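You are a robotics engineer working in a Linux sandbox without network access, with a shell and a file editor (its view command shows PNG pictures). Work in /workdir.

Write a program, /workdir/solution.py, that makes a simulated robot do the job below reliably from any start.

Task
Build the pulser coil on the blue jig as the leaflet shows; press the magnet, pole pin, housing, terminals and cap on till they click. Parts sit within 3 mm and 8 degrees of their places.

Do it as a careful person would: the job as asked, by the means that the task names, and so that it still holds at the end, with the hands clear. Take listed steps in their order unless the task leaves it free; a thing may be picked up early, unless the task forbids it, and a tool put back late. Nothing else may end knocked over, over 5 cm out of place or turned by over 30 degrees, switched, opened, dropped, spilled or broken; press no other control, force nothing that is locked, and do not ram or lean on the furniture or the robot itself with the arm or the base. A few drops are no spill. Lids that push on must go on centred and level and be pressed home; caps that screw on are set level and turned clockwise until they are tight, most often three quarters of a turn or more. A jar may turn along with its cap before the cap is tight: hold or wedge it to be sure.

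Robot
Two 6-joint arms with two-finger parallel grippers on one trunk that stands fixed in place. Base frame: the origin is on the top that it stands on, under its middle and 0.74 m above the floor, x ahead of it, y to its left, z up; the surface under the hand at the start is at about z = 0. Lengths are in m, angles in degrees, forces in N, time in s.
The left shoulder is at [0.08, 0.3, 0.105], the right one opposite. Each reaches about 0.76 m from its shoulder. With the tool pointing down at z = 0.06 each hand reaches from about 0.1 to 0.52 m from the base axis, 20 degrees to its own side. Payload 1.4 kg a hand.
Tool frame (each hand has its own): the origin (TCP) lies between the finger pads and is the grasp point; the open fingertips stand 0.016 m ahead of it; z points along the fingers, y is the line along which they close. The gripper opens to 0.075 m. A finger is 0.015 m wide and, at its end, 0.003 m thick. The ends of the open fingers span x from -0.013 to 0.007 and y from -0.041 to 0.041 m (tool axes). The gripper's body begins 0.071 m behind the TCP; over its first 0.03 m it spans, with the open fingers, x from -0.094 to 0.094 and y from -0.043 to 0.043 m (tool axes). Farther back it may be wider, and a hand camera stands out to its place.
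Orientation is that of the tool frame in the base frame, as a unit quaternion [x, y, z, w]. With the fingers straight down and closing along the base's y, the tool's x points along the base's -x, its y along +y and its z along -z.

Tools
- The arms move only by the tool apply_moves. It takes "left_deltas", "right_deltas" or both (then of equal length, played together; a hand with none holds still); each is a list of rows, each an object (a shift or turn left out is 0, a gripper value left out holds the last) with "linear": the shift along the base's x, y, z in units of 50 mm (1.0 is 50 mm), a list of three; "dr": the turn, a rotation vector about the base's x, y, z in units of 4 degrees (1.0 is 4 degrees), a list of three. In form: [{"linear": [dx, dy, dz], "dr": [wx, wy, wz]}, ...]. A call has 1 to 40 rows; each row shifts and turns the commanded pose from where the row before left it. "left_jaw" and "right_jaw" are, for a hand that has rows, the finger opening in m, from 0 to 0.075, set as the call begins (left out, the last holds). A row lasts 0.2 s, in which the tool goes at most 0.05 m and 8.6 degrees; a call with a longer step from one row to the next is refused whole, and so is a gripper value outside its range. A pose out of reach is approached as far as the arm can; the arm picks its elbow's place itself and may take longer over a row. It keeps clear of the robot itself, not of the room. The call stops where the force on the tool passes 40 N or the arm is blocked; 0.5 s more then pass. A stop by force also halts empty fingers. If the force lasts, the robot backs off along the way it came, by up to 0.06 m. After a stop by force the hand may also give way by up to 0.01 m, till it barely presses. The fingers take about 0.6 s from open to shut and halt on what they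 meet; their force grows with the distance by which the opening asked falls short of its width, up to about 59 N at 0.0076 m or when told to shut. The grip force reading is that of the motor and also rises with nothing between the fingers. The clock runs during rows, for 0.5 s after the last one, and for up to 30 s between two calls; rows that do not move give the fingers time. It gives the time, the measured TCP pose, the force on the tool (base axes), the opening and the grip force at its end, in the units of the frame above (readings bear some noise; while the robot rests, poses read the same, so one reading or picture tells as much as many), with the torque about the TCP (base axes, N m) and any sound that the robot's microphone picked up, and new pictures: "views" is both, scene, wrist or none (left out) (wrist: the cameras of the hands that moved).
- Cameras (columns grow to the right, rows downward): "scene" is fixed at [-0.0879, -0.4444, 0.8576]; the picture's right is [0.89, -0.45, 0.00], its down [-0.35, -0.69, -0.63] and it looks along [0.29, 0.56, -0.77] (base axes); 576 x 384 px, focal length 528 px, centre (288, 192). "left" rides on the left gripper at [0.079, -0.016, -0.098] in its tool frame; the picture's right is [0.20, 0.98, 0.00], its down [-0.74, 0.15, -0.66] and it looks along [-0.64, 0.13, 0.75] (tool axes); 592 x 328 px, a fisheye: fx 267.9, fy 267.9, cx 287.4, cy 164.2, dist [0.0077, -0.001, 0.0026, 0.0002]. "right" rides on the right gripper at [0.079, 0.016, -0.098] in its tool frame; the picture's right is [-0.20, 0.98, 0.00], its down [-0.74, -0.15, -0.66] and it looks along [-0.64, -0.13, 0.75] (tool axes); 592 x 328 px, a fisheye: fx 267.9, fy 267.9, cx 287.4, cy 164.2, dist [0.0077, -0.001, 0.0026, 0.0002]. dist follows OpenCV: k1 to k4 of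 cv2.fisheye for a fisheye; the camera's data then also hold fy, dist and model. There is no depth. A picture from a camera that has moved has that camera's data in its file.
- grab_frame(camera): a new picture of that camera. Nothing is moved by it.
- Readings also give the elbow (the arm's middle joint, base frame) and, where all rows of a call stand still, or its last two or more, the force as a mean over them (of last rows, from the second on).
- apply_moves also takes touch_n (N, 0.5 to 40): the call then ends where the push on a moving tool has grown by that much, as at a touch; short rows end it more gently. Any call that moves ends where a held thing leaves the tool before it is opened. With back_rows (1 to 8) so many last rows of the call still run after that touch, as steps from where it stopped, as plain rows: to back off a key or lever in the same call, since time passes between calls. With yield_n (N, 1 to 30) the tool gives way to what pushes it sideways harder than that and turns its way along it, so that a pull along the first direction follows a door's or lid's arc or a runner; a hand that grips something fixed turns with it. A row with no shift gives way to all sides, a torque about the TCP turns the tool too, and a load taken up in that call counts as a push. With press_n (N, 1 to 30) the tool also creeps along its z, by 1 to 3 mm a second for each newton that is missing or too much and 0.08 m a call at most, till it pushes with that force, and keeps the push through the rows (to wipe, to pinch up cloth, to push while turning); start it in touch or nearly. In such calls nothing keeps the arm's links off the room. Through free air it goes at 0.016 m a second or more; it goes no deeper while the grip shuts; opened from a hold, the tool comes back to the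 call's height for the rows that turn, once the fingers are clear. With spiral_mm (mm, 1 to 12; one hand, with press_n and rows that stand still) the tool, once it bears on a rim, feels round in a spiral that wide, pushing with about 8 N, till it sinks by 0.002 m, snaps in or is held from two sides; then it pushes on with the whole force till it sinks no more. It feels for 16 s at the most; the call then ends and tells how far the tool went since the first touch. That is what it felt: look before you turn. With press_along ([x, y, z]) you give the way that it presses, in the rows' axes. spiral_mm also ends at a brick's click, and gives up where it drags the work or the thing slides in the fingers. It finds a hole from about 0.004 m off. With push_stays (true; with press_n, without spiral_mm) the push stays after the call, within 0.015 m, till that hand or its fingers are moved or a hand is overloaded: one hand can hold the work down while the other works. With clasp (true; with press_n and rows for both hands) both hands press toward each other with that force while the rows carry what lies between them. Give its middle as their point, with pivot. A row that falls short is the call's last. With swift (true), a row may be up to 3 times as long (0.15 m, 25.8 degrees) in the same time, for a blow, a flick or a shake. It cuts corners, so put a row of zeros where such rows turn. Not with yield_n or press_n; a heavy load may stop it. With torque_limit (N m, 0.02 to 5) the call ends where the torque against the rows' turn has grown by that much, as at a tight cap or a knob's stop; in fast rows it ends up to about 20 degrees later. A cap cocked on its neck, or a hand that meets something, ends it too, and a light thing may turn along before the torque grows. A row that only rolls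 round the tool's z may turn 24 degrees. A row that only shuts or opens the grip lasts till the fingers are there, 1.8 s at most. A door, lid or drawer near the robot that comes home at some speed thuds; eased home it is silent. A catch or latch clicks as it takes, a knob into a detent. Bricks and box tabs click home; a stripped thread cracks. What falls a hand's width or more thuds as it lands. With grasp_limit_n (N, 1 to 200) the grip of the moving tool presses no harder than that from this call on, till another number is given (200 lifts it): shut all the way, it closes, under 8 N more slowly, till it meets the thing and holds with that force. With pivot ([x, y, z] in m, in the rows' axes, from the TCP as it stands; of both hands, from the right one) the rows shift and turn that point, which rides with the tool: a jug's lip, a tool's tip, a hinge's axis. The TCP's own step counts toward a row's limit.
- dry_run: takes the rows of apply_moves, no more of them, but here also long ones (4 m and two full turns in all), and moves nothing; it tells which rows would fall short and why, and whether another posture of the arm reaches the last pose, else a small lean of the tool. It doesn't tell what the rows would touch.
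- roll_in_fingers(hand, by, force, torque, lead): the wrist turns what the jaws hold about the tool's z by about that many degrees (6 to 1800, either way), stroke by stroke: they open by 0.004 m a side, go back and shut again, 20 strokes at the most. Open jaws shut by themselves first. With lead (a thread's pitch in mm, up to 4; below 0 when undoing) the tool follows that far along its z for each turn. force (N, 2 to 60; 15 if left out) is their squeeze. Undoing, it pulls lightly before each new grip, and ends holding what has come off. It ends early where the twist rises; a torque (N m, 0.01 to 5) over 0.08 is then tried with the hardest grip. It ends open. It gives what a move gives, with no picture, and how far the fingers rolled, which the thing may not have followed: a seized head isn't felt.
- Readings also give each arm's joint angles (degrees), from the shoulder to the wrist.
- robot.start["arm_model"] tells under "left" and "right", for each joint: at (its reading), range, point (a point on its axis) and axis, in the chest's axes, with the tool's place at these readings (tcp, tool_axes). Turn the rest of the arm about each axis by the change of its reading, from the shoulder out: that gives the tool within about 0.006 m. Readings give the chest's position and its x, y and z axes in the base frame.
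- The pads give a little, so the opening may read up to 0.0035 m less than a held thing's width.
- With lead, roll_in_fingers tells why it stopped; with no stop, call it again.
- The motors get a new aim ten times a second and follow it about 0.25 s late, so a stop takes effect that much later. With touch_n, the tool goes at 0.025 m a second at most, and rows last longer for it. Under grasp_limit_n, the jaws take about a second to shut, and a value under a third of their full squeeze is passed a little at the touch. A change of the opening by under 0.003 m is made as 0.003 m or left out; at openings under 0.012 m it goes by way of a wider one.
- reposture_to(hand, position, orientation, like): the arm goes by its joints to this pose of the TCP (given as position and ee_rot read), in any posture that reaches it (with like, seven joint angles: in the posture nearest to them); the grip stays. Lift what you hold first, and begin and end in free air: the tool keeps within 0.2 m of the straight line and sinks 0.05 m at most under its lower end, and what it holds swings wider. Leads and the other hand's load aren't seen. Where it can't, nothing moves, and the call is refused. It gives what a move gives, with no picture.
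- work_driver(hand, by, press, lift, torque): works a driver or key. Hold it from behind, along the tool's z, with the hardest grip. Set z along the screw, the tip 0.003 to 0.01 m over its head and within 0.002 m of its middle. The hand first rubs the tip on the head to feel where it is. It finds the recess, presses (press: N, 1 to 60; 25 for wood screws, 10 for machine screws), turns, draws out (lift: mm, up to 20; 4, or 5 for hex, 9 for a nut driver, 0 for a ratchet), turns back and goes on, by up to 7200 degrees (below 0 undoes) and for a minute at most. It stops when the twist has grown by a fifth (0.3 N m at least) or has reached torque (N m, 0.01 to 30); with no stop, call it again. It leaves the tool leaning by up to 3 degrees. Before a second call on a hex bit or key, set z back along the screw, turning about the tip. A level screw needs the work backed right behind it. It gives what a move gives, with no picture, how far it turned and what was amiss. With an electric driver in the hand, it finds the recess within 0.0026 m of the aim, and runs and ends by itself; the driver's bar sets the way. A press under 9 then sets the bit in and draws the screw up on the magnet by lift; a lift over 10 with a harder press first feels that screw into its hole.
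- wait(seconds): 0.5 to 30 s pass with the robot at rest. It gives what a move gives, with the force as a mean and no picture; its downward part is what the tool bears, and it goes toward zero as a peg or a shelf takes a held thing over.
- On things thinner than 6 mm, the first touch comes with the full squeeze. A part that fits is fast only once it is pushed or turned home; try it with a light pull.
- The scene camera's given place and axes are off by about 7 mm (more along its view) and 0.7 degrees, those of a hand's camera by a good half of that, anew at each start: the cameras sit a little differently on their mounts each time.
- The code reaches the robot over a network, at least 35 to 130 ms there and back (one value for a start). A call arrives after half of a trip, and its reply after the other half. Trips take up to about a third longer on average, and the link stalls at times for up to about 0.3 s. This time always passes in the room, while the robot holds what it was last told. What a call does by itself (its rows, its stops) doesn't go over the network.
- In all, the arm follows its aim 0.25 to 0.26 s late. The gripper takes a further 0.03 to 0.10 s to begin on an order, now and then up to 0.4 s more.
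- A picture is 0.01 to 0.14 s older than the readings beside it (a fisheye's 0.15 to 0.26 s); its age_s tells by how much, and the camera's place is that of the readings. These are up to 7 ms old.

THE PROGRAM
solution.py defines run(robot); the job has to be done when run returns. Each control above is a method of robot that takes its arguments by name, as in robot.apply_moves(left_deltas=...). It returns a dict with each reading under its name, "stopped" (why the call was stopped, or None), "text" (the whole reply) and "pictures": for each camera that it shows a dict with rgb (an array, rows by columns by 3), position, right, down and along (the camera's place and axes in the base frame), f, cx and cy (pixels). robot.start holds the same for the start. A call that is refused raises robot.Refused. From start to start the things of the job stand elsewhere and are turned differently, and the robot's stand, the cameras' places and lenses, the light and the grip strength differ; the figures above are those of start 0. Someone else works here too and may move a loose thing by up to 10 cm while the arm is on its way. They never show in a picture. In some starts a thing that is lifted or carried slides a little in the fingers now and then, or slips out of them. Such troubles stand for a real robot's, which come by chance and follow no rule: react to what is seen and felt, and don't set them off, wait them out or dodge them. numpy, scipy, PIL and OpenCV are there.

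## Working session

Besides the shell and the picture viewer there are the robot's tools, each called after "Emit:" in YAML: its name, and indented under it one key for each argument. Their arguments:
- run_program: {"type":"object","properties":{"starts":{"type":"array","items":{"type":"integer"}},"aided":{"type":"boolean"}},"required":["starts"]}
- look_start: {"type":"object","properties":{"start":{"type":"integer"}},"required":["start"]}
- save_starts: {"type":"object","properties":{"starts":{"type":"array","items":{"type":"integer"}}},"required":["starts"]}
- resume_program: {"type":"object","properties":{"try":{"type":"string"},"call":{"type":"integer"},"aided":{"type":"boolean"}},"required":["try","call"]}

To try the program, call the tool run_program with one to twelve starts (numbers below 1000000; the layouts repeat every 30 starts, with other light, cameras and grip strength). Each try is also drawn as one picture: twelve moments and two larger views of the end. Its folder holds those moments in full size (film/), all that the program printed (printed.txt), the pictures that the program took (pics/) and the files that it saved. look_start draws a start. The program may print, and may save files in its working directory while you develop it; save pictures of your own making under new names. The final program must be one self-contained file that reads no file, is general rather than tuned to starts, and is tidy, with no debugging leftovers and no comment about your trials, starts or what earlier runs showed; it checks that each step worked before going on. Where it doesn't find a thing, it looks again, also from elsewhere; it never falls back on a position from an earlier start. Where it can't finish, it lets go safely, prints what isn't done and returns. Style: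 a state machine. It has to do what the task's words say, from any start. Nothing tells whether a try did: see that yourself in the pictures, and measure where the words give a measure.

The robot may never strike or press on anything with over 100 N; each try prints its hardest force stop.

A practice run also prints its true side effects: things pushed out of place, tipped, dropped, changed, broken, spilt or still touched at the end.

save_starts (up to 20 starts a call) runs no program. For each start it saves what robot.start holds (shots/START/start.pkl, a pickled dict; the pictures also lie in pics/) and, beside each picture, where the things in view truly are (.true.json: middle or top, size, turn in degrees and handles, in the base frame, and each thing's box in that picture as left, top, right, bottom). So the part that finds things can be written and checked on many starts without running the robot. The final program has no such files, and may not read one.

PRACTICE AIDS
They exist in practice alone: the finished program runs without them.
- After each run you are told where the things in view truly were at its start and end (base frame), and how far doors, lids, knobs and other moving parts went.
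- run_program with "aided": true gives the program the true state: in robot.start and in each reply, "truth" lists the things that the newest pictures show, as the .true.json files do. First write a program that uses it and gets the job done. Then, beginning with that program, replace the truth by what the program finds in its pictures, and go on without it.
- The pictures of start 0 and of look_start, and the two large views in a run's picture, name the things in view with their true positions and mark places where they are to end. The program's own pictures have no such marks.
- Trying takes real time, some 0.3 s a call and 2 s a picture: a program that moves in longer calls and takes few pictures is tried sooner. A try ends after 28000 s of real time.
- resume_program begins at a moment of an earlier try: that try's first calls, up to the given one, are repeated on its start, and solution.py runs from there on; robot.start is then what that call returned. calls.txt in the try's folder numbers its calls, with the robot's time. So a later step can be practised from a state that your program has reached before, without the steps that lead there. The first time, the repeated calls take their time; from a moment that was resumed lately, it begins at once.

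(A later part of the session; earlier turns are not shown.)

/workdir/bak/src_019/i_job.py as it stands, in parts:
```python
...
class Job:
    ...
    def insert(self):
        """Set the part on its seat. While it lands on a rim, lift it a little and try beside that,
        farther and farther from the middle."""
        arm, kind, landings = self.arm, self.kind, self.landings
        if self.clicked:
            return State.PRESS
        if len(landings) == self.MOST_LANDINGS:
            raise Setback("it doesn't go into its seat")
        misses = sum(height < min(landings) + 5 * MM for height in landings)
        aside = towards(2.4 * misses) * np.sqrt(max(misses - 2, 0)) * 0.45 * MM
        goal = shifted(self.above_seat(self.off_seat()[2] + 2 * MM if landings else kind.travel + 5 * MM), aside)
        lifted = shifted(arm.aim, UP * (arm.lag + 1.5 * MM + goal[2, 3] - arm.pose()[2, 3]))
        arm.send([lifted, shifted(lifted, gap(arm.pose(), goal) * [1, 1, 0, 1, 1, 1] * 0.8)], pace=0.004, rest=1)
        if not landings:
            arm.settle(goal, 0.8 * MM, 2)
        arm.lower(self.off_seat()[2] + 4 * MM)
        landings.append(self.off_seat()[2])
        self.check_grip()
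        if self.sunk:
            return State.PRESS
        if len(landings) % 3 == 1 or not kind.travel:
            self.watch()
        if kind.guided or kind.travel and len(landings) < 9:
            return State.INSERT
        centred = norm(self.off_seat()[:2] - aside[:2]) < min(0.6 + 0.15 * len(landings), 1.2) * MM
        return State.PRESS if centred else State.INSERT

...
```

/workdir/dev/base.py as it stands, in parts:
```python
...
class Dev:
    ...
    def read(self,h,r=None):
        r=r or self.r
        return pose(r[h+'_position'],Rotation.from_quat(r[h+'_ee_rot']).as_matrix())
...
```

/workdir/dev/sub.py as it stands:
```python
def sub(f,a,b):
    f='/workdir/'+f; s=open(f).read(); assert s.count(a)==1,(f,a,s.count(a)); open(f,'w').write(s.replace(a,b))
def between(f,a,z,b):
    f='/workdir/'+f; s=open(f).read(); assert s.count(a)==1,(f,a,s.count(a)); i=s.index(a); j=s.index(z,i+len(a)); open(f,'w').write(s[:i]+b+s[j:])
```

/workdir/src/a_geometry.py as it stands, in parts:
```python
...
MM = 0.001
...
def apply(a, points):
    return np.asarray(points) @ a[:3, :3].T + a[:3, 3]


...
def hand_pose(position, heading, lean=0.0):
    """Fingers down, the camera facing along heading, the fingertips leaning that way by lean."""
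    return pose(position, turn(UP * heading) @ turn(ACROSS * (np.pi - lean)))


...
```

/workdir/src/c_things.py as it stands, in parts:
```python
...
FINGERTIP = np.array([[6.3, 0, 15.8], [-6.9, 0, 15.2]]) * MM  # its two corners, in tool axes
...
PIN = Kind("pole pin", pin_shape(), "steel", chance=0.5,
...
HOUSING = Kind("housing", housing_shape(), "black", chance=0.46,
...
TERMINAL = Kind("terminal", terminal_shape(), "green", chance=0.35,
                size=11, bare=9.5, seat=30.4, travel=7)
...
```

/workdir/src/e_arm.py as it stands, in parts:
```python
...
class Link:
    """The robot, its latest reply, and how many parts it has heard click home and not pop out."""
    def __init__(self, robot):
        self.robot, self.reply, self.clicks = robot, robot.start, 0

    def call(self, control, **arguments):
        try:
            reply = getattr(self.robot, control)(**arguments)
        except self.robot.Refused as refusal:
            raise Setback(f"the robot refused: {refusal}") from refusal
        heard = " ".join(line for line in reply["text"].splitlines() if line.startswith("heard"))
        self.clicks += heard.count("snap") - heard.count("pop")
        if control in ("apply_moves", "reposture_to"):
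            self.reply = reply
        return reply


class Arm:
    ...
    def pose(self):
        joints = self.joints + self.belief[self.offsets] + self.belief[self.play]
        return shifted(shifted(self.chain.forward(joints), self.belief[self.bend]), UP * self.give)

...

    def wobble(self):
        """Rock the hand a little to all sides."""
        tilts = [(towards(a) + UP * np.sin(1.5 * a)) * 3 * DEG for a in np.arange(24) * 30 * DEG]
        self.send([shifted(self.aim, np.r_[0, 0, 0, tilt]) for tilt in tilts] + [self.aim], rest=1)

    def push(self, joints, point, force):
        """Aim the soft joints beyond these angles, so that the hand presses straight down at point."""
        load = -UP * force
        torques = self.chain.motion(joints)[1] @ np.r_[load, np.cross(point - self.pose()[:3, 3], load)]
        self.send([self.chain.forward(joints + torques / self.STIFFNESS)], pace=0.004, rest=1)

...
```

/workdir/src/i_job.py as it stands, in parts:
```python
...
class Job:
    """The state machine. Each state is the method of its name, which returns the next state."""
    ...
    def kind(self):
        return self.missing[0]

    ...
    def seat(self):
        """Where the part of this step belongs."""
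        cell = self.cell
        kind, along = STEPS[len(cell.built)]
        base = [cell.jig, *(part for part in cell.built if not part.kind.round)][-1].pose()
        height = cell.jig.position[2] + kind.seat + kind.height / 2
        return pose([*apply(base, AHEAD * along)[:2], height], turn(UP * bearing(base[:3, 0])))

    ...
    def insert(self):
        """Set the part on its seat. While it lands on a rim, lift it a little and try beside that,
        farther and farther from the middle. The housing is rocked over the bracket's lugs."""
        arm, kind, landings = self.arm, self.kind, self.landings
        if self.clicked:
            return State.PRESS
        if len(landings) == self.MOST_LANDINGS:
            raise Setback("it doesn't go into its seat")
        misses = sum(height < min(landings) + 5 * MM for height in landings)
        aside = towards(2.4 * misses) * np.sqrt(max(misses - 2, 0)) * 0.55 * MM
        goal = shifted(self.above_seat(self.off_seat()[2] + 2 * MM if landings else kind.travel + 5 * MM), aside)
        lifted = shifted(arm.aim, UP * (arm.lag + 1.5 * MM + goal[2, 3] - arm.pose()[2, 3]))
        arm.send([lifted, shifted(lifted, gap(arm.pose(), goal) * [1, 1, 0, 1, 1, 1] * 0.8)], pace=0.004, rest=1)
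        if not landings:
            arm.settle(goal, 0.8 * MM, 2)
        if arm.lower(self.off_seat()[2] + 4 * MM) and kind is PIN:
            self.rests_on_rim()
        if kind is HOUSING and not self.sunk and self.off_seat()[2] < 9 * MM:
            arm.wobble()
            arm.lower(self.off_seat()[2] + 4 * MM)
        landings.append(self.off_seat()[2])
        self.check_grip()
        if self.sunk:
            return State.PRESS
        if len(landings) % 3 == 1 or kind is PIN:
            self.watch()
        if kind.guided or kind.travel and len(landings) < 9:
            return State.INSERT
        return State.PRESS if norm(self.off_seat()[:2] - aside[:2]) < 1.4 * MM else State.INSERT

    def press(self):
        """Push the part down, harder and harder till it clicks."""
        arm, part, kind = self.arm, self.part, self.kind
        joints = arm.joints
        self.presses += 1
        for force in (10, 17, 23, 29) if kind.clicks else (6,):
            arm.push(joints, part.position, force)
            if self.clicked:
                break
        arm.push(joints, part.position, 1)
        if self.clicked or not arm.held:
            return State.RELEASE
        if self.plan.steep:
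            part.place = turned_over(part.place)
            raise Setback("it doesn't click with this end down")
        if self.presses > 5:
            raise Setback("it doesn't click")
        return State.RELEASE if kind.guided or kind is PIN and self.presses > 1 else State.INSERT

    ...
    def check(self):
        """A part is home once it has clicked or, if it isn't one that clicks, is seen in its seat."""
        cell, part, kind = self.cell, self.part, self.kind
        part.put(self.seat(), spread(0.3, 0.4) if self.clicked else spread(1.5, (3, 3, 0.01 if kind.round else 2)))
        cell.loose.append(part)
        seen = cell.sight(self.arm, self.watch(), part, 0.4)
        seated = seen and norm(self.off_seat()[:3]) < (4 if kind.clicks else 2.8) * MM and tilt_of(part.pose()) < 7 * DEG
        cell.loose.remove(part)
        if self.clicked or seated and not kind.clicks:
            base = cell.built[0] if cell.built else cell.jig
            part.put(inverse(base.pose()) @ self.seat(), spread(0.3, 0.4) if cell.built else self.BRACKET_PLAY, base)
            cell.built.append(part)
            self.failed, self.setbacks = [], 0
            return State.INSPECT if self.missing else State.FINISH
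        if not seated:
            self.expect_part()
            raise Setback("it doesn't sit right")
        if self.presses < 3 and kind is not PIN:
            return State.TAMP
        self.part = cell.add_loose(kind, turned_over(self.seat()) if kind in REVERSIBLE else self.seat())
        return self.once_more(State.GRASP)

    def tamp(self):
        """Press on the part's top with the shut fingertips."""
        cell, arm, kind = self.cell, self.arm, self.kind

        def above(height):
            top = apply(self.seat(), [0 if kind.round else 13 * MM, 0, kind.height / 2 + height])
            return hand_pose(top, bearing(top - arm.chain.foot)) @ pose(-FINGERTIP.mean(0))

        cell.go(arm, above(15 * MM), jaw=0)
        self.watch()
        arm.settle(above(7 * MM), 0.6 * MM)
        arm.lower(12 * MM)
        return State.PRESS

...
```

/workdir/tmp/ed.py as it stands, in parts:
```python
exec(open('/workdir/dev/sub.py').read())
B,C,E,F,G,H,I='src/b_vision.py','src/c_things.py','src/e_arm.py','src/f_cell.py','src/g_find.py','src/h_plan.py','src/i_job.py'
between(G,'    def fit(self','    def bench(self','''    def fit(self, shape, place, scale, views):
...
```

```bash
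cd /workdir && cat src/c_things.py src/f_cell.py src/h_plan.py
```

```text
# ------------------------------------------------------------------------------ the things

JIG_TOP = 16 * MM
BOARD_TOP = 9 * MM
STRAP_TOP = 3 * MM
BOLT_TOP = 7 * MM
FINGERTIP = np.array([[6.3, 0, 15.8], [-6.9, 0, 15.2]]) * MM  # its two corners, in tool axes
HAND_CAMERA = np.array([79, 0, -98]) * MM
TRUNK_FOOT, ARM_FOOT = 0.06, (0.05, 0.11)  # how far the robot's own feet reach from their middles


def post(length, width, top, x=0.0, y=0.0):
    """The corners of a block that is rooted in the bench, so that nothing can lie under it."""
    return list(product((x - length / 2, x + length / 2), (y - width / 2, y + width / 2), (-40, top)))


def jig_shape():
    """The blue block and its two pins."""
    shape = Shape(pitch=4).block(104.4, 64.4, -16, 0, bevel=1.5, creased=False)
    return shape.solid(post(4, 4, 9, -34)).solid(post(4, 4, 9, 34))


def strap_shape():
    """The strap under the jig and its two bolts."""
    return Shape().solid(post(150, 26, 0)).solid(post(9, 9, 4, -63.5)).solid(post(9, 9, 4, 63.5))


def board_shape(length, sockets=()):
    shape = Shape(pitch=6).block(length, 130, -9, 0)
    for y in sockets:
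        shape.solid([towards(a) * 6.5 + (50, y, z) for a in np.arange(8) * np.pi / 4 for z in (0, 9)])
    return shape


def bracket_shape():
    shape = Shape(12).block(82, 17.5, 0, 2).block(45.1, 29.1, 2, 7, bevel=0.6)
    shape.drum(20.5, 7, 12).circle(15, 12)
    for end in (-1, 1):
        shape.circle(6.2, 2, end * 34.1).block(7, 23.4, 6.4, 12, end * 16.2, bevel=0.6)
    return shape


def pin_shape():
    return Shape(25).drum(14, 0, 3).drum(6.9, 3, 23).drum((6.9, 5.1), 23, 25)


def bobbin_shape():
    return Shape(13).drum(22, 0, 0.8).drum(19.2, 0.8, 12.2).drum(22, 12.2, 13).circle(7.5, 13)


def terminal_shape():
    return Shape(25).drum(11, 7, 18, bevel=0.5).drum((1.9, 3.6), 0, 3).drum(3.6, 3, 8).drum(3.2, 17, 25, bevel=0.4)


def housing_shape():
    shape = Shape(30.4).block(45, 29, 0, 30.4).circle(8.1, 30.4)
    for end in (-1, 1):
        shape.circle(4.1, 30.4, end * 15.5)
        shape.line((-21, end * 13, 0), (21, end * 13, 0)).line((end * 21, -13, 0), (end * 21, 13, 0))
    return shape


@lru_cache(maxsize=32)
def finger_shape(opening):
    """Both fingers in tool axes, at an opening in mm."""
    shape = Shape(pitch=4)
    for side in (-1, 1):
        def corners(*points):
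            return [(x, side * (opening / 2 - 0.1 + out), z) for x, out, z in points]
        edge = corners((-41, 1.65, -25), (-6.9, 0, 14.2), (6.3, 0, 15), (6.3, 2.9, 15),
                       (6.5, 7.6, -12.1), (6.5, 17.6, -36))
        for a, b in zip(edge, edge[1:]):
            shape.line(a, b)
        shape.solid(edge[:5] + corners((6.5, 0, -25), (-30, 7, -12)))
        shape.solid(corners((6.5, 0, -12.1), (6.5, 7.6, -12.1), (-29, 1.7, -12.1), (-29, 7, -12.1),
                            (6.5, 2, -62), (6.5, 28, -62), (-72, 3.5, -62), (-72, 20, -62)))
    return shape.solid(list(product((-94, 7), (-66, 66), (-100, -58))))


@dataclass(eq=False)
class Kind:
    """A kind of part. Lengths are given in mm and kept in m."""

    name: str
    shape: Shape
    paint: str
    chance: float  # how well its outline may fit other things
    size: tuple  # length and width where the fingers hold it
    bare: float  # how much of it stays below the fingertips
    seat: float  # height of its foot above the jig, once it is home
    travel: float  # how far it slides from the rim of its seat until it is home
    tipped: tuple = ((90, 0),)  # the other ways it can lie, as turns about its x and y in degrees
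    clicks: bool = True

    def __post_init__(self):
        self.size = np.broadcast_to(self.size, 2) * MM
        self.bare, self.seat, self.travel = self.bare * MM, self.seat * MM, self.travel * MM
        self.height, self.round = self.shape.height, self.size[0] == self.size[1]
        self.radius = norm(self.shape.corners).max()
        self.guided = self.travel > 4.5 * MM  # whether its seat keeps it in place before it is pressed home

    @cached_property
    def rests(self):
        """All the ways it can lie on a level surface."""
        rests = []
        for tilt in ((0, 0), *self.tipped):
            span = 2 * np.pi * bool(tilt[0] % 180) if self.round else np.pi
            headings = np.linspace(0, span, int(span * self.radius / (5 * MM)) + 1, endpoint=False)
            rests += [turn(UP * heading) @ turn(np.r_[tilt, 0] * DEG) for heading in headings]
        return rests


JIG, STRAP = jig_shape(), strap_shape()
RIG = Shape(pitch=50).block(105, 400, 0, 115)
BOARDS = board_shape(200), board_shape(160, sockets=(-30, 30))
BRACKET = Kind("bracket", bracket_shape(), "white", chance=0.4,
               size=(45, 29), bare=2.3, seat=0, travel=9, tipped=((180, 0),), clicks=False)
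MAGNET = Kind("magnet", Shape(10).drum(14, 0, 10, bevel=0.6), "black", chance=0.6,
              size=14, bare=5.8, seat=7, travel=5)
PIN = Kind("pole pin", pin_shape(), "steel", chance=0.5,
           size=7, bare=9, seat=18, travel=0, tipped=((100, 0),))
BOBBIN = Kind("bobbin", bobbin_shape(), "white", chance=0.45,
              size=22, bare=1.5, seat=20, travel=22, clicks=False)
HOUSING = Kind("housing", housing_shape(), "black", chance=0.46,
               size=(45, 29), bare=15, seat=7, travel=26, tipped=((90, 0), (180, 0), (0, 90)))
TERMINAL = Kind("terminal", terminal_shape(), "green", chance=0.35,
                size=11, bare=9.5, seat=30.4, travel=7)
CAP = Kind("cap", Shape(12).drum(14, 0, 12, bevel=0.5).circle(7.4, 0), "red", chance=0.35,
           size=14, bare=4, seat=38, travel=4, tipped=((90, 0), (180, 0)))

# The leaflet's steps: a kind of part, and where it goes along the jig.
STEPS = [(BRACKET, 0), (MAGNET, 0), (PIN, 0), (BOBBIN, 0), (HOUSING, 0),
         (TERMINAL, 15.5 * MM), (TERMINAL, -15.5 * MM), (CAP, 0)]
REVERSIBLE = [MAGNET, TERMINAL]  # their two ends look alike
PLAINEST_FIRST = [CAP, TERMINAL, BRACKET, HOUSING, BOBBIN, MAGNET, PIN]


# --------------------------------------------------------------------------- the workplace

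@lru_cache(maxsize=32)
def hand_points(narrow, wide):
    """Points on the hand, in tool axes, while its jaws go between two openings (mm)."""
    points = list(product(np.linspace(-94, 94, 11), np.linspace(-45, 45, 5), (-71, -120)))
    points += product((-105, -55, -5), (-40, 0, 40), (-160, -200))
    for z in (15, 11, 6, 0, -7, -15, -25, -36, -48, -60):
        back = np.interp(z, (-62, 15), (-72, -6.9))
        outer = wide / 2 + np.interp(z, (-62, -12, 15), (28, 7.6, 2.9))
        points += product(np.linspace(back, 6.4, 6), (-outer, -narrow / 2, narrow / 2, outer), [z])
    return np.array(points) * MM


class Cell:
    """The robot at its bench, and all that it knows of both."""

    def __init__(self, robot):
        self.link, self.belief = Link(robot), Belief()
        self.arms = [Arm(name, self.link, self.belief) for name in ("right", "left")]
        self.parked = set()
        self.jig = self.strap = self.rig = self.bench = None
        self.boards, self.loose, self.built = [], [], []

    def photo(self, arm):
        view = View(self.link.call("grab_frame", camera=arm.name)["pictures"][arm.name])
        view.pose = arm.camera.pose()
        view.blockers = [(arm.fingers.shape, inverse(arm.camera.local()), 0.8 * MM)]
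        return view

    @property
    def fixtures(self):
        return [self.jig, self.strap, *self.boards]

    @property
    def things(self):
        return self.fixtures + self.built + self.loose

    def sight(self, arm, view, thing, least=0.3):
        """Look for a thing in a hand's new picture and, if it is there, learn from it."""
        seen = view.in_blue() if thing is self.jig else copy(view) if thing is arm.fingers else view
        if thing is arm.fingers:
            seen.blockers = []
        found = thing.find(arm.camera, seen, self.things + [arm.held] * bool(arm.held), least)
        view.pose = arm.camera.pose()
        return found

    def sight_carried(self, arm, view):
        """Look at the part in a hand. If it fits far better elsewhere, it has slid in the fingers."""
        before, outcomes = self.belief.state(), []
        swivel = 0 if arm.held.kind.round else 8
        for slide, doubt in ((spread(0, 0), 0), (spread((2.5, 0, 3), (0, swivel, 0)), 0.1)):
            self.belief.restore(before)
            self.belief.loosen(arm.held, slide)
            found = self.sight(arm, view, arm.held)
            outcomes.append(((found.merit if found else 0.25) - doubt, self.belief.state()))
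        self.belief.restore(max(outcomes, key=lambda outcome: outcome[0])[1])

    def glimpse_jig(self, arm, view):
        """Take in roughly where a hand's picture has the jig, so that its edges can be found."""
        def where():
            return inverse(arm.camera.pose()) @ self.jig.pose()

        if (place := spot_jig(view)) is not None:
            rates = self.belief.rates(where, arm.camera.keys + self.jig.keys)[:3]
            self.belief.measure(rates, gap(where(), inverse(view.pose) @ place)[:3], [6 * MM] * 3)

    def touches(self, thing, corners, height):
        """Take in that the lowest of these corners of a thing is at this height."""
        def where():
            return pose(min(apply(thing.pose(), corners), key=lambda point: point[2]))

        rates = self.belief.rates(where, thing.keys)[2:3]
        self.belief.measure(rates, [height - where()[2, 3]], [0.4 * MM])

    def risk(self, tool, points, but=None):
        """A measure of how near points that ride on a tool come to anything: 3 for a touch."""
        margin = 0.07 * np.maximum(FINGERTIP[0, 2] - points[:, 2], 0)
        points = apply(tool, points)
        gaps = [4 * (points[:, 2] - margin).min(), (self.bench.wall_distance(points) - margin).min(),
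                norm(apply(tool, HAND_CAMERA)[:2]) - TRUNK_FOOT]
        near = [thing for thing in self.things if thing is not but and norm(thing.position - tool[:3, 3]) < 0.22]
        gaps += [thing.distance(points, margin, 4 if thing in (self.strap, *self.boards) else 1).min()
                 for thing in near + [self.rig] * bool(self.rig)]
        return 3 * np.exp(-np.array(gaps) / (2.5 * MM)).sum()

    def lowest_route(self, arm, goal, tucked):
        """The lowest route to a goal that keeps the hand and its load well clear, and what risk is left."""
        if not self.bench:
            return 0, arm.route(goal, min(arm.pose()[2, 3], goal[2, 3]), tucked)
        points, routes = hand_points(0, round(arm.opening / MM) + 5), []
        if arm.held:
            points = np.r_[points, apply(arm.held.local(), arm.held.shape.corners)]
        for height in np.arange(0.075 if arm.held else 0.06, 0.16, 0.015):
            route = arm.route(goal, height, tucked)
            level = [shifted(a, -UP * 8 * MM) for a in route if a[2, 3] > height - MM]
            routes.append((max(self.risk(a, points) for a in level), route))
            if routes[-1][0] < 0.1:
                break
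        return min(routes, key=lambda each: each[0])

    def way(self, arm, goal):
        """The safest route to a goal that the arm may take; None if there is none."""
        if arm.stopped:
            arm.lift(0.02)
        routes = []
        for tucked in (False, True):
            with suppress(Setback):
                risk, route = self.lowest_route(arm, arm.within_reach(goal), tucked)
                routes += [(risk, route)] * arm.may_follow(route)
                if routes and risk < 0.5:
                    break
        return min(routes, key=lambda each: each[0])[1] if routes else None

    def travel(self, arm, route, **options):
        if not route:
            raise Setback(f"there is no way for the {arm.name} arm")
        self.parked.discard(arm)
        arm.move(route, rest=1, **options)
        if norm(gap(arm.aim, arm.reading)[:3]) > 15 * MM:
            raise Setback(f"something holds the {arm.name} arm back")

    def park(self, but=None):
        for arm in self.arms:
            if arm is not but and arm not in self.parked:
                out = arm.side * 12 * DEG
                self.travel(arm, self.way(arm, hand_pose(arm.chain.foot + towards(out) * arm.HANDY + UP * 0.14, out)))
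                self.parked.add(arm)

    def go(self, arm, goal, **options):
        self.park(but=arm)
        self.travel(arm, self.way(arm, goal), **options)

    def look_at(self, arm, point, distance, lean, swing=0.0):
        """A picture of a point from this far, just ahead of the fingertips; swing turns the hand.
        None if the arm can't get there."""
        tool = hand_pose(point, bearing(point - arm.chain.foot) - arm.side * swing * DEG, lean * DEG)
        tool = tool @ pose(-apply(arm.camera.local(), unit(np.array([0, -0.22, 1])) * distance))
        if self.bench and self.risk(tool, hand_points(0, 75)) > 1:
            return None
        self.park(but=arm)
        if not (route := self.way(arm, tool)):
            return None
        self.travel(arm, route, jaw=0.075)
        return self.photo(arm)

    def look_around(self, stations):
        """Pictures from those stations that can be reached, placed by the jig where they show it."""
        for arm, *station in stations:
            if view := self.look_at(arm, *station):
                self.sight(arm, view, self.jig, 0.5)
                yield view

    def add_jig(self, place):
        self.jig = Thing(self.belief, place, spread((14, 14, 0.3), (0.05, 0.05, 2.5)), JIG)
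        self.strap = Thing(Belief(), pose(UP * (STRAP_TOP - JIG_TOP)), spread(0, 0), STRAP, self.jig)

    def add_loose(self, kind, place):
        tilt, heading = (0.2, 0.01) if kind.round and abs(place[2, 2]) > 0.9 else (1, 3)
        self.loose.append(Thing(self.belief, place, spread((3, 3, 0.5), (tilt, tilt, heading)), kind.shape, kind=kind))
        return self.loose[-1]


# ------------------------------------------------------------------------ choosing a grip

@dataclass
class Plan:
    """How to take a part, and where to."""

    arm: Arm
    grip: np.ndarray  # the tool's pose in the part's frame
    width: float  # of the part between the fingers
    opening: float
    cost: float
    hold: np.ndarray = None  # the same grip in the frame that the part has on the jig
    spot: np.ndarray = None  # or else the tool's pose for setting it down on the bench

    @property
    def steep(self):
        """Whether the fingers stand at a steep angle to the part's axis, as on a lying terminal."""
        return self.grip[2, 2] > -np.cos(40 * DEG)


class Planner:
    """Finds a way to bring a part to its seat or, failing that, into a better pose on the bench."""

    LEANS = np.array([-36, -30, -20, -10, 0, 10, 20, 30, 36]) * DEG

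    def __init__(self, cell, part, seat, failed=(), setbacks=0):
        self.cell, self.part, self.seat, self.failed = cell, part, seat, failed
        self.too_risky = 9 + 2 * setbacks
        self.kind, self.place = part.kind, part.pose()
        self.quarters = round(tilt_of(self.place) / (np.pi / 2))

    def best(self):
        grips = sorted(self.grips(), key=lambda plan: plan.cost)
        for finish in (self.to_seat, self.to_its_foot, self.to_free_spot):
            plans = (finish(grip) for grip in grips if self.can_take(grip))
            while some := list(islice(filter(None, plans), 16)):
                for plan in sorted(some, key=lambda plan: plan.cost):
                    end = plan.spot if plan.hold is None else self.seat @ plan.hold
                    self.cell.park(but=plan.arm)
                    if all(self.cell.way(plan.arm, goal) for goal in (self.place @ plan.grip, end)):
                        return plan
        raise Setback("neither hand can take it where it lies")

    def grips(self):
        if self.kind.round and not self.quarters:
            axes = [towards(angle) for angle in np.arange(24) * 15 * DEG]
        else:
            axes = [axis for axis in (*np.eye(3), *-np.eye(3)) if abs(self.place[2, :3] @ axis) < 0.45]
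        for axis, lean in product(axes, self.LEANS):
            across = self.place[:3, :3] @ axis
            down = unit(across * across[2] - UP)
            rotation = np.c_[np.cross(across, down), across, down] @ turn(-ACROSS * lean)
            width = (*self.kind.size, self.kind.height)[np.abs(axis).argmax()]
            risk, opening, tool = self.safest(self.place @ self.grip_at(self.place[:3, :3].T @ rotation), width)
            for arm in self.cell.arms * int(risk < self.too_risky and self.fits(tool, width)):
                repeats = sum(np.exp(-norm(gap(tool, other)[3:]) / 0.6) for other in self.failed)
                cost = risk + self.strain(arm, tool) + 2 * repeats + 0.3 * (width > self.kind.size[1])
                yield Plan(arm, inverse(self.place) @ tool, width, opening, cost)

    def fits(self, tool, width):
        """Whether the jaws can shut to this width without meeting a wider stretch of the part."""
        corners = apply(inverse(tool) @ self.place, self.kind.shape.corners)
        return finger_shape(round(width / MM) + 4).distance(corners).min() > 1.2 * MM

    def safest(self, tool, width):
        """Where it is tight, the jaws open less and grip a little off the part's middle, or higher up."""
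        short = self.kind.shape.lowest(self.place) + 0.6 * MM - apply(tool, FINGERTIP)[:, 2].min()
        options = []
        for up, off in product((0, 3) if self.quarters else (0,), (0, -3, 3)):
            aside = shifted(tool, UP * (max(short, 0) + up * MM) + np.cross(tool[:3, 1], UP) * off * MM)
            for play in (10, 6.5, 4.5):
                opening, handicap = width + play * MM, 12 / play - 1.2 + abs(off) / 2 + up / 1.5
                if not options or handicap < min(options)[0] < 100:
                    options.append((self.risk(aside, width, opening) + handicap, opening, aside))
        return min(options)

    def grip_at(self, rotation):
        """The tool's pose in the part's frame when it is turned like this."""
        tips = FINGERTIP @ rotation.T
        onward = UP if rotation[2, 2] > 0.2 else -UP
        position = (rotation[:, 2] * 7.8 * MM - tips.mean(0)) * [1, 1, 0]
        return pose(position + onward * (self.kind.height / 2 - self.kind.bare - (tips @ onward).max()), rotation)

    def risk(self, tool, narrow, wide):
        return self.cell.risk(tool, hand_points(round(narrow / MM), round(wide / MM)), self.part)

    @staticmethod
    def strain(arm, tool):
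        """How awkward a pose is for an arm."""
        out = (tool[:3, 3] - arm.chain.foot)[:2]
        roll = wrapped(bearing(tool[:3, 1]) - bearing(out) - np.pi / 2)
        lean = np.arcsin(tool[2, 0])
        return (roll / 1.4) ** 2 + max(lean, -1.5 * lean) / 0.4 + ((norm(out) - 0.31) / 0.17) ** 2

    @staticmethod
    def can_lower(arm, tool, height):
        return all(arm.room(shifted(tool, UP * z)) > 3 * DEG for z in (0, height))

    def can_take(self, plan):
        return self.can_lower(plan.arm, self.place @ plan.grip, 0.035)

    def to_seat(self, plan):
        if plan.steep and (self.kind is not TERMINAL or plan.grip[2, 2] > -np.cos(62 * DEG)):
            return None
        options = []
        for angle in np.arange(0, 360, 15 if self.kind.round else 180) * DEG:
            hold = pose(rotation=turn(UP * angle)) @ plan.grip
            cost = self.strain(plan.arm, self.seat @ hold)
            if cost < 7:
                options.append((cost + self.risk(self.seat @ hold, plan.width, plan.width + 6 * MM), hold))
        for cost, hold in sorted(options, key=lambda option: option[0]):
            if cost < self.too_risky and self.can_lower(plan.arm, self.seat @ hold, self.kind.travel + 0.012):
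                return replace(plan, hold=hold, cost=plan.cost + cost)
        return None

    def to_its_foot(self, plan):
        """Tip it so far that it falls a quarter turn nearer to upright. A terminal wouldn't stand."""
        return self.to_bench(plan, self.quarters - 1) if self.quarters and self.kind is not TERMINAL else None

    def to_free_spot(self, plan):
        return self.to_bench(plan, self.quarters)

    def put_away(self, plan):
        """The tool's pose for setting down a part that is in the hand."""
        plan = replace(plan, grip=inverse(self.part.local()))
        if plan := self.to_bench(plan, 0) or self.to_bench(plan, 1):
            return plan.spot
        raise Setback("there is no room to set it down")

    def to_bench(self, plan, quarters):
        options = []
        spot = self.free_spots[plan.arm]
        out = bearing(spot - plan.arm.chain.foot)
        for roll, lean in product(np.arange(-100, 101, 20) * DEG, self.LEANS):
            place = hand_pose(spot, out + roll, lean) @ inverse(plan.grip)
            askew = abs(tilt_of(place) - quarters * np.pi / 2)
            if askew < 30 * DEG:
                tool = shifted(place, -UP * self.kind.shape.lowest(place)) @ plan.grip
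                top_outward = quarters % 2 * max(place[:3, 2] @ towards(out) + 0.4, 0)  # hard to stand up
                options.append((askew / (5 * DEG) + 6 * top_outward + self.strain(plan.arm, tool)
                                + self.risk(tool, plan.width, plan.width + 20 * MM), tool))
        for cost, tool in sorted(options, key=lambda option: option[0]):
            if self.can_lower(plan.arm, tool, 0.03):
                return replace(plan, spot=tool, cost=plan.cost + cost)
        return None

    @cached_property
    def free_spots(self):
        """For each arm, a handy spot of bare bench with much room around it."""
        spots, room = self.cell.bench.bare_spots()
        room = np.minimum(room, spots[:, 0] - 0.13)
        for thing in self.cell.things:
            room = np.minimum(room, thing.distance(spots))
        return {arm: spots[(np.minimum(room, 0.06) - 0.2 * np.abs(norm(spots - arm.chain.foot) - 0.32)
                            - 0.2 * np.maximum(norm(spots - [0.24, 0, 0]) - 0.08, 0)).argmax()]
                for arm in self.cell.arms}
```

```bash
cd /workdir && cat dev/sub.py && cat dev/hooks.py && cat dev/build.py
```

```text
def sub(f,a,b):
    f='/workdir/'+f; s=open(f).read(); assert s.count(a)==1,(f,a,s.count(a)); open(f,'w').write(s.replace(a,b))
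def between(f,a,z,b):
    f='/workdir/'+f; s=open(f).read(); assert s.count(a)==1,(f,a,s.count(a)); i=s.index(a); j=s.index(z,i+len(a)); open(f,'w').write(s[:i]+b+s[j:])


import pickle, time, traceback
np.set_printoptions(precision=1, suppress=True, linewidth=170)
U = np.r_[[1e3] * 3, [57.3] * 3]
class Recorder:
    def __init__(self, robot):
        self.robot, self.start, self.Refused = robot, robot.start, robot.Refused
        self.file = open('log.pkl', 'wb'); pickle.dump(('start', {}, dict(robot.start)), self.file); self.truth = robot.start.get('truth'); self.n = 0; self.t0 = time.time(); self.all = list(self.truth or [])
    def __getattr__(self, name):
        def f(**kw):
            if self.n > 1100 or time.time() - self.t0 > 2700: raise RuntimeError('dev cap')
            r = getattr(self.robot, name)(**kw)
            self.n += 1
            if not isinstance(self.robot, Replay): pickle.dump((name, kw, dict(r)), self.file); self.file.flush()
            if r.get('truth') and r.get('pictures'):
                self.truth = r['truth']
                self.all = [t for t in self.all if not any(u['name'] == t['name'] and (('terminal' not in t['name'] and 'plug' not in t['name']) or norm(np.subtract(u['centre'], t['centre'])) < .01) for u in self.truth)] + self.truth
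            extra = [l for l in r['text'].split('\n') if not l.startswith(('left_', 'right_', 'chest', 'clock', 'stops so far', 'pictures')) and 'joints allow' not in l]
            if extra and (name != 'dry_run' or 'short by' in r['text']) and name != 'grab_frame': dbg('    ##', name, r.get('stopped') or '', ' | '.join(extra)[:300 if name != 'dry_run' else 120])
            return r
        return f
def readlog(path):
    f = open(path, 'rb'); L = pickle.load(f)
    if isinstance(L, list): return L
    L = [L]
    with suppress(EOFError, pickle.UnpicklingError):
        while True: L.append(pickle.load(f))
    return L
class Replay:
    class Refused(Exception): pass
    class End(BaseException): pass
    def __init__(self, path):
        self.log = readlog(path); self.start = self.log[0][2]; self.i = 0
    def __getattr__(self, name):
        def f(**kw):
            self.i += 1
            if self.i >= len(self.log) or self.log[self.i][0] != name: raise Replay.End(f'{self.i} {name}')
            return self.log[self.i][2]
        return f
REC = JOB = None; LINES = []; SHOTS = []; LAST = [None]; VIEWS = []
def dbg(*a):
    LINES.append(f'[{REC.n}] ' + ' '.join(f'{x:.2f}' if isinstance(x, float) else ' '.join(str(x).split(' ')) for x in a))
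NAMES = {'bracket': 'coil bracket', 'magnet': 'round magnet', 'pole pin': 'pole pin', 'bobbin': 'wound bobbin', 'housing': 'coil housing', 'terminal': 'green terminal', 'cap': 'red pole cap'}
def truth_of(kind, near):
    c = [t for t in REC.truth or [] if t['name'] == NAMES[kind.name]]
    return min(c, key=lambda t: norm(t['centre'] - near)) if c else None
def true_jig():
    yp = min([t for t in REC.all if t['name'] == 'yellow plug'], key=lambda t: t['centre'][1])['centre']
    return np.array([yp[0] - .061, yp[1] - .322, JIG_TOP])
_match = match
def match(view, shape, expected, ways, blockers, *a, **k):
    m = _match(view, shape, expected, ways, blockers, *a, **k)
    LAST[0] = (m, expected, blockers)
    return m
_photo = Cell.photo
def photo(self, arm):
    v = _photo(self, arm); v.n = REC.n; VIEWS.append([v.n, v.pose, arm.opening, inverse(arm.camera.local()), STATE[0], JOB.kind.name if len(self.built) < 8 else ''])
    return v
Cell.photo = photo
_sight = Cell.sight
def sight(self, arm, view, thing, *a, **k):
    r = _sight(self, arm, view, thing, *a, **k)
    m, e, bl = LAST[0]; VIEWS[-1][1] = view.pose
    name = thing.kind.name if thing.kind else 'jig' if thing is self.jig else 'fingers'
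    if m:
        s = ''
        if thing.kind:
            p = thing.pose(); t = truth_of(thing.kind, p[:3, 3]); j = self.jig.pose()[:3, 3]
            s = f' at {(p[:3, 3] - j * [1, 1, 0]) * 1e3} tilt {tilt_of(p) / DEG:.1f}' + (f" true {(t['centre'] - true_jig() * [1, 1, 0]) * 1e3} {t['tilt']}" if t else '')
        dbg(f'  {arm.name[0]} see', name, 'ok' if r else 'NO', f'sc {m.score:.2f} sh {m.share:.2f} su {m.surprise:.0f}', gap(view.pose @ e, view.pose @ m.place) * U, s)
        SHOTS.append((REC.n, getattr(view, 'n', 0), arm.name, name, bool(r), m.score, Outline(view, thing.shape, m.place, bl).at.astype(np.float32), m.place))
    else: dbg(f'  {arm.name[0]} see', name, 'out of view')
    return r
Cell.sight = sight
STATE = ['']
def _wrap(cls, name, after=None, before=None):
    f = getattr(cls, name)
    def g(self, *a, **k):
        if before: before(self, *a, **k)
        try: r = f(self, *a, **k)
        except Setback as s:
            if before: dbg('!!! setback', s)
            raise
        if after: after(self, r, *a, **k)
        return r
    setattr(cls, name, g)
import io, zlib, base64
CKPT = {}; RESUME = None
class _P(pickle.Pickler):
    def persistent_id(self, o):
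        if o is REC: return ('g', 'REC')
        if isinstance(o, type) and globals().get(o.__name__) is o and o.__module__ == __name__: return ('g', o.__name__)
        for i, (k, _) in enumerate(STEPS):
            if o is k: return ('k', i)
            if o is k.shape: return ('s', i)
        if isinstance(o, Shape): return ('j', 0) if o is JIG else ('g', 'STRAP') if o is STRAP else ('g', 'RIG') if o is RIG else ('b', BOARDS.index(o)) if o in BOARDS else ('f', 0)
class _U(pickle.Unpickler):
    def persistent_load(self, p):
        return globals()[p[1]] if p[0] == 'g' else STEPS[p[1]][0] if p[0] == 'k' else STEPS[p[1]][0].shape if p[0] == 's' else JIG if p[0] == 'j' else BOARDS[p[1]] if p[0] == 'b' else finger_shape(20)
def _save(n):
    b = io.BytesIO(); _P(b).dump((n, JOB, REC.all)); CKPT[REC.n] = zlib.compress(b.getvalue())
def _enter(n):
    def f(self):
        if n == STATE[0] == 'INSERT': return
        STATE[0] = n; _save(n); dbg('==', n, self.kind.name if len(self.cell.built) < 8 else '', f'cpu {time.process_time():.0f}')
    return f
def _state(tag):
    j = JOB; a = j.arm
    dbg('   ', tag, 'off', j.off_seat() * U, 'F', a.force, 'lag', (gap(a.reading, a.aim) * U)[:3], 'w', a.opening * 1e3)
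def install():
    for s in State:
        if hasattr(Job, s.name.lower()): _wrap(Job, s.name.lower(), before=_enter(s.name))
    _wrap(Arm, 'lower', lambda s, r, *a: _state('lowered') if STATE[0] not in ('GRASP', 'SET_DOWN') else dbg('    floor', r, 'tips', apply(s.pose(), FINGERTIP)[:, 2] * 1e3, s.force, s.lag * 1e3))
    _wrap(Job, 'check_grip', lambda s, r: STATE[0] == 'GRASP' and dbg('    grip', s.arm.opening * 1e3, s.arm.value('gripper_force'), '' if s.arm.held else gap(s.part.pose() @ s.plan.grip, s.arm.pose()) * U))
    _wrap(Arm, 'push', lambda s, r, j, p, f: _state(f'push {f}'))
    _wrap(Finder, 'leads', lambda s, r, k, c: r and r[0].merit > -.12 and dbg('    lead', k.name, *[f'{l.merit:.2f} {((l.place[:3, 3] - JOB.cell.jig.position * [1, 1, 0]) * 1e3).round()} t{tilt_of(l.place) / DEG:.0f}' + (f' h{bearing(l.place[:3, 2]) / DEG:.0f}' if l.place[2, 2] < .5 else '') for l in r[:3] if l.merit > -.12]))
    _wrap(Finder, 'find_boards', lambda s, r: dbg('    boards', len(s.cell.boards), 'rig', s.cell.rig and ((apply(s.cell.rig.pose(), s.cell.rig.shape.corners[[0, -1]]) - s.cell.jig.position)[:, :2].ravel() * 1e3).round()))
    _wrap(Planner, 'best', lambda s, p: dbg('  plan', p.arm.name, 'at', s.place[:3, 3] * 1e3, 'tilt', round(tilt_of(s.place) / DEG), 'lean', round(np.arcsin((s.place @ p.grip)[2, 0]) / DEG), 'heading', round(bearing((s.place @ p.grip)[:3, 1]) / DEG - 90), 'w', round(p.width * 1e3), round(p.opening * 1e3), 'cost', float(p.cost), 'risk', float(s.risk(s.place @ p.grip, p.width, p.opening)),
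        *(('seat heading', round(bearing((s.seat @ p.hold)[:3, 1]) / DEG - 90)) if p.hold is not None else ('spot', p.spot[:3, 3] * 1e3, round(np.arcsin(p.spot[2, 0]) / DEG)))))
def run(robot):
    global REC, JOB
    REC = Recorder(robot); t0 = time.time(); install()
    try:
        if RESUME:
            n, JOB, REC.all = _U(io.BytesIO(zlib.decompress(base64.b64decode(RESUME)))).load()
            for a in JOB.cell.arms: a.fingers.shape = a.finger_shape()
            JOB.find_jig = lambda: (JOB.__dict__.pop('find_jig'), State[n])[1]
        else: JOB = Job(REC)
        JOB.run()
    except Exception: dbg(traceback.format_exc()); print(LINES[-1][-300:])
    finally:
        dbg(f'real {time.time() - t0:.0f} s cpu {time.process_time():.0f}')
        pickle.dump(CKPT, open('ckpt.pkl', 'wb'))
        pickle.dump(SHOTS, open('shots.pkl', 'wb')); pickle.dump((VIEWS, JOB.cell.jig and JOB.cell.jig.pose()), open('views.pkl', 'wb')); open('dbg.txt', 'w').write('\n'.join(LINES) + '\n')
# build.py [extra dev files...] [RUN:CALL]   -> solution.py (dev build);  build.py final -> plain program
import sys, glob, pickle, base64, os
os.chdir('/workdir')
s = ''.join(open(f).read() for f in sorted(glob.glob('src/*.py')))
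if sys.argv[1:] != ['final']:
    s += open('dev/hooks.py').read()
    for a in sys.argv[1:]:
        if ':' in a:
            run, n = a.split(':'); s += f"RESUME = {base64.b64encode(pickle.load(open(f'runs/{run}/ckpt.pkl', 'rb'))[int(n)])!r}\n"
        else: s += open(f'dev/{a}.py').read()
compile(s, 'solution.py', 'exec'); open('solution.py', 'w').write(s)
```

```bash
cd /workdir && python3 - <<'E'
exec(open('dev/sub.py').read())
between('src/e_arm.py','    def wobble(self):','    def push(self','')
sub('src/e_arm.py','''        self.robot, self.reply, self.clicks = robot, robot.start, 0
''','''        self.robot, self.reply, self.clicks, self.popped = robot, robot.start, 0, False
''')
sub('src/e_arm.py','''        self.clicks += heard.count("snap") - heard.count("pop")
''','''        self.clicks += heard.count("snap") - heard.count("pop")
        self.popped |= "pop" in heard
''')
sub('src/i_job.py','''        farther and farther from the middle. The housing is rocked over the bracket's lugs."""''','''        farther and farther from the middle."""''')
between('src/i_job.py','        if kind is HOUSING and not self.sunk','        landings.append(','')
sub('src/i_job.py','''    @property
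    def gripping(self):''','''    @property
    def unsure(self):
        """The parts that may need a push on their tops: this step's and, after a pop, all that stick out."""
        return [self.part] + [part for part in self.cell.built if self.cell.link.popped and part.kind in (PIN, TERMINAL)]

    @property
    def gripping(self):''')
sub('src/i_job.py','''        if self.presses < 3 and kind is not PIN:
''','''        if self.presses <= 2 * len(self.unsure) and kind is not PIN:
''')
sub('src/i_job.py','''            cell.built.append(part)
''','''            cell.link.popped &= not kind.clicks
            cell.built.append(part)
''')
between('src/i_job.py','''        """Press on the part's top with the shut fingertips."""''','''            return hand_pose(top''','''        """Press on a part's top with the shut fingertips."""
        cell, arm, part = self.cell, self.arm, self.unsure[self.presses % len(self.unsure)]

        def above(height):
            place = self.seat() if part is self.part else part.pose()
            top = apply(place, [0 if part.kind.round else 13 * MM, 0, part.kind.height / 2 + height])
''')
between('src/i_job.py','''        joints = arm.joints
        self.presses += 1''','''        if self.clicked or not arm.held:''','''        joints, point = arm.joints, part.position if arm.held else apply(arm.pose(), FINGERTIP.mean(0))
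        self.presses += 1
        for force in (10, 17, 23, 29) if kind.clicks else (6,):
            arm.push(joints, point, force)
            if self.clicked:
                break
        arm.push(joints, point, 1)
''')
E
cat > dev/x.py <<'E'
Link.popped = True
E
python3 dev/build.py x 020_start110:14 && grep -n "^1[0-9]\b\|^30[0-9]\b" runs/020_start110/calls.txt | head -30; head -3 runs/020_start110/calls.txt | cut -c1-200; wc -l runs/020_start110/calls.txt
```

```text
10:10 11.1 s apply_moves
11:11 11.2 s grab_frame
12:12 11.5 s dry_run
13:13 14.5 s apply_moves
14:14 14.6 s grab_frame
15:15 14.9 s dry_run
16:16 18.9 s apply_moves
17:17 19.1 s dry_run
18:18 22.5 s apply_moves
19:19 22.6 s grab_frame
300:300 446.3 s apply_moves
301:301 448.1 s apply_moves
302:302 452.9 s apply_moves
303:303 454.3 s apply_moves
304:304 455.9 s apply_moves
305:305 456.1 s grab_frame
306:306 456.4 s dry_run
307:307 459.0 s apply_moves
308:308 459.1 s grab_frame
309:309 460.4 s apply_moves
1 0.5 s dry_run
2 2.3 s apply_moves
3 2.5 s dry_run
1150 runs/020_start110/calls.txt
```

Emit:
resume_program:
  try: "020_start110"
  call: 304
  aided: true

```text
start 110: the program ran to its end; ended at 840 s after 282 calls; force stops 0; side effects: none; picture: runs/021_start110/film.png
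truly, at the start (base frame, m): coil bracket middle [0.263, 0.206, 0.012], turned -19.0 degrees; wound bobbin middle [0.385, -0.097, 0.007], turned -157.0 degrees; round magnet middle [0.415, 0.02, 0.005], turned -86.0 degrees; pole pin middle [0.18, 0.049, 0.013], turned 39.0 degrees; coil housing middle [0.452, -0.244, 0.015], turned -12.0 degrees; green terminal middle [0.288, 0.044, 0.005], turned -90.0 degrees; green terminal middle [0.203, -0.225, 0.022], turned -91.0 degrees; red pole cap middle [0.473, -0.005, 0.006], turned -160.0 degrees; yellow plug middle [0.401, 0.332, 0.007], turned -90.0 degrees; long parts board middle [0.379, 0.216, 0.005], turned -79.0 degrees; yellow plug middle [0.401, 0.388, 0.007], turned -90.0 degrees; yellow lead middle [0.285, 0.36, 0.003]; white plug middle [0.401, 0.452, 0.007], turned -90.0 degrees; short parts board middle [0.251, -0.167, 0.009], turned -92.0 degrees; white plug middle [0.401, 0.508, 0.007], turned -90.0 degrees; white lead middle [0.285, 0.48, 0.003]
truly, at the end (base frame, m): coil bracket middle [0.34, 0.011, 0.022], turned -91.0 degrees; pole pin middle [0.34, 0.011, 0.046], turned 55.0 degrees; coil housing middle [0.34, 0.011, 0.038], turned -91.0 degrees; green terminal middle [0.34, -0.005, 0.059], turned 161.0 degrees; green terminal middle [0.34, 0.026, 0.059], turned 12.0 degrees; red pole cap middle [0.34, 0.011, 0.06], turned -115.0 degrees; yellow lead middle [0.285, 0.36, 0.003]; yellow plug middle [0.401, 0.332, 0.007], turned -90.0 degrees; yellow plug middle [0.401, 0.388, 0.007], turned -90.0 degrees; white lead middle [0.285, 0.48, 0.003]; white plug middle [0.401, 0.452, 0.007], turned -90.0 degrees; long parts board middle [0.379, 0.216, 0.005], turned -79.0 degrees; short parts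 board middle [0.251, -0.167, 0.009], turned -92.0 degrees; white plug middle [0.401, 0.508, 0.007], turned -90.0 degrees; green plug middle [0.401, 0.57, 0.006], turned -90.0 degrees; wiring chart middle [0.64, 0.6, 0.18], turned -90.0 degrees
terminal: it doesn't click with this end down
terminal: the right arm was stopped
The coil is built.
```

```bash
cd /workdir && dev/s 021_start110; dev/q 021_start110 0 20; grep -n "##" runs/021_start110/dbg.txt | cut -c1-250; python3 dev/build.py; cp -r src bak/src_021
```

```text
1:TAMP housing 8:P 13:I terminal 21:G 42:C 51:N 69:P 75:I terminal 83:G 108:D 115:I terminal 121:G 143:C 152:N 165:P 170! it doesn't click with this end down 172:D 179:I terminal 188:G 208:C 217:N 228:P 230! the right arm was stopped 234:I cap 240:G 261:C 270:N 275:P 280:FINISH 
[0] == CHECK housing
[1] bracket ok 0.68 at [-0.7 0 21.6] t0.4 true [0 -0 22] 0
[1] housing ok 0.65 at [-0.6 0 38.3] t1.4 true [0 -0 38] 0
[1] == TAMP housing
[4] bracket ok 0.32 at [-0.6 0.6 21.6] t0.4 true [0 -0 22] 0
[7] ## heard: snap
[8] lowered off [-0.1 -0.2 0.3] F5.7
[8] == PRESS housing
[9] push 10 off [-0.1 -0.2 0.3] F10.9
[10] push 1 off [-0.1 -0.2 0.3] F2.3
[10] == RELEASE housing
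[12] == CHECK housing
[13] bracket ok 0.61 at [-0.6 0.8 21.7] t0.4 true [0 -0 22] 0
[13] housing ok 0.60 at [-0.7 0.9 37.9] t0.6 true [0 -0 38] 0
[13] == INSPECT terminal
[17] ## dry_run right hand would fall short: row 4, 5, 6, 7, 8, 12 (row 4: the arm would meet the robot's body; short by 0.001 m and 6.0
[18] ## dry_run right hand would fall short: row 17 (row 17: the arm would meet the robot's body; short by 0.01 m and 0.0 degrees; anoth
8:[7]     ## apply_moves  heard: snap
20:[17]     ## dry_run  right hand would fall short: row 4, 5, 6, 7, 8, 12 (row 4: the arm would meet the robot's body; short by 0.001 m and 6.0
21:[18]     ## dry_run  right hand would fall short: row 17 (row 17: the arm would meet the robot's body; short by 0.01 m and 0.0 degrees; anoth
25:[22]     ## dry_run  right hand would fall short: row 15 (row 15: the arm would meet the robot's body; short by 0.005 m and 0.0 degrees; no c
26:[23]     ## dry_run  right hand would fall short: row 21 (row 21: the arm would meet the robot's body; short by 0.006 m and 0.0 degrees; no c
59:[71]     ## apply_moves  heard: snap
151:[230]     ## apply_moves stopped in row 17 (right hand): the arm was blocked; the commanded pose is now the measured one heard: snap | stopped in row 17 (right hand): the arm was blocked; the commanded pose is now the measured one
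184:[276]     ## apply_moves  heard: snap
```

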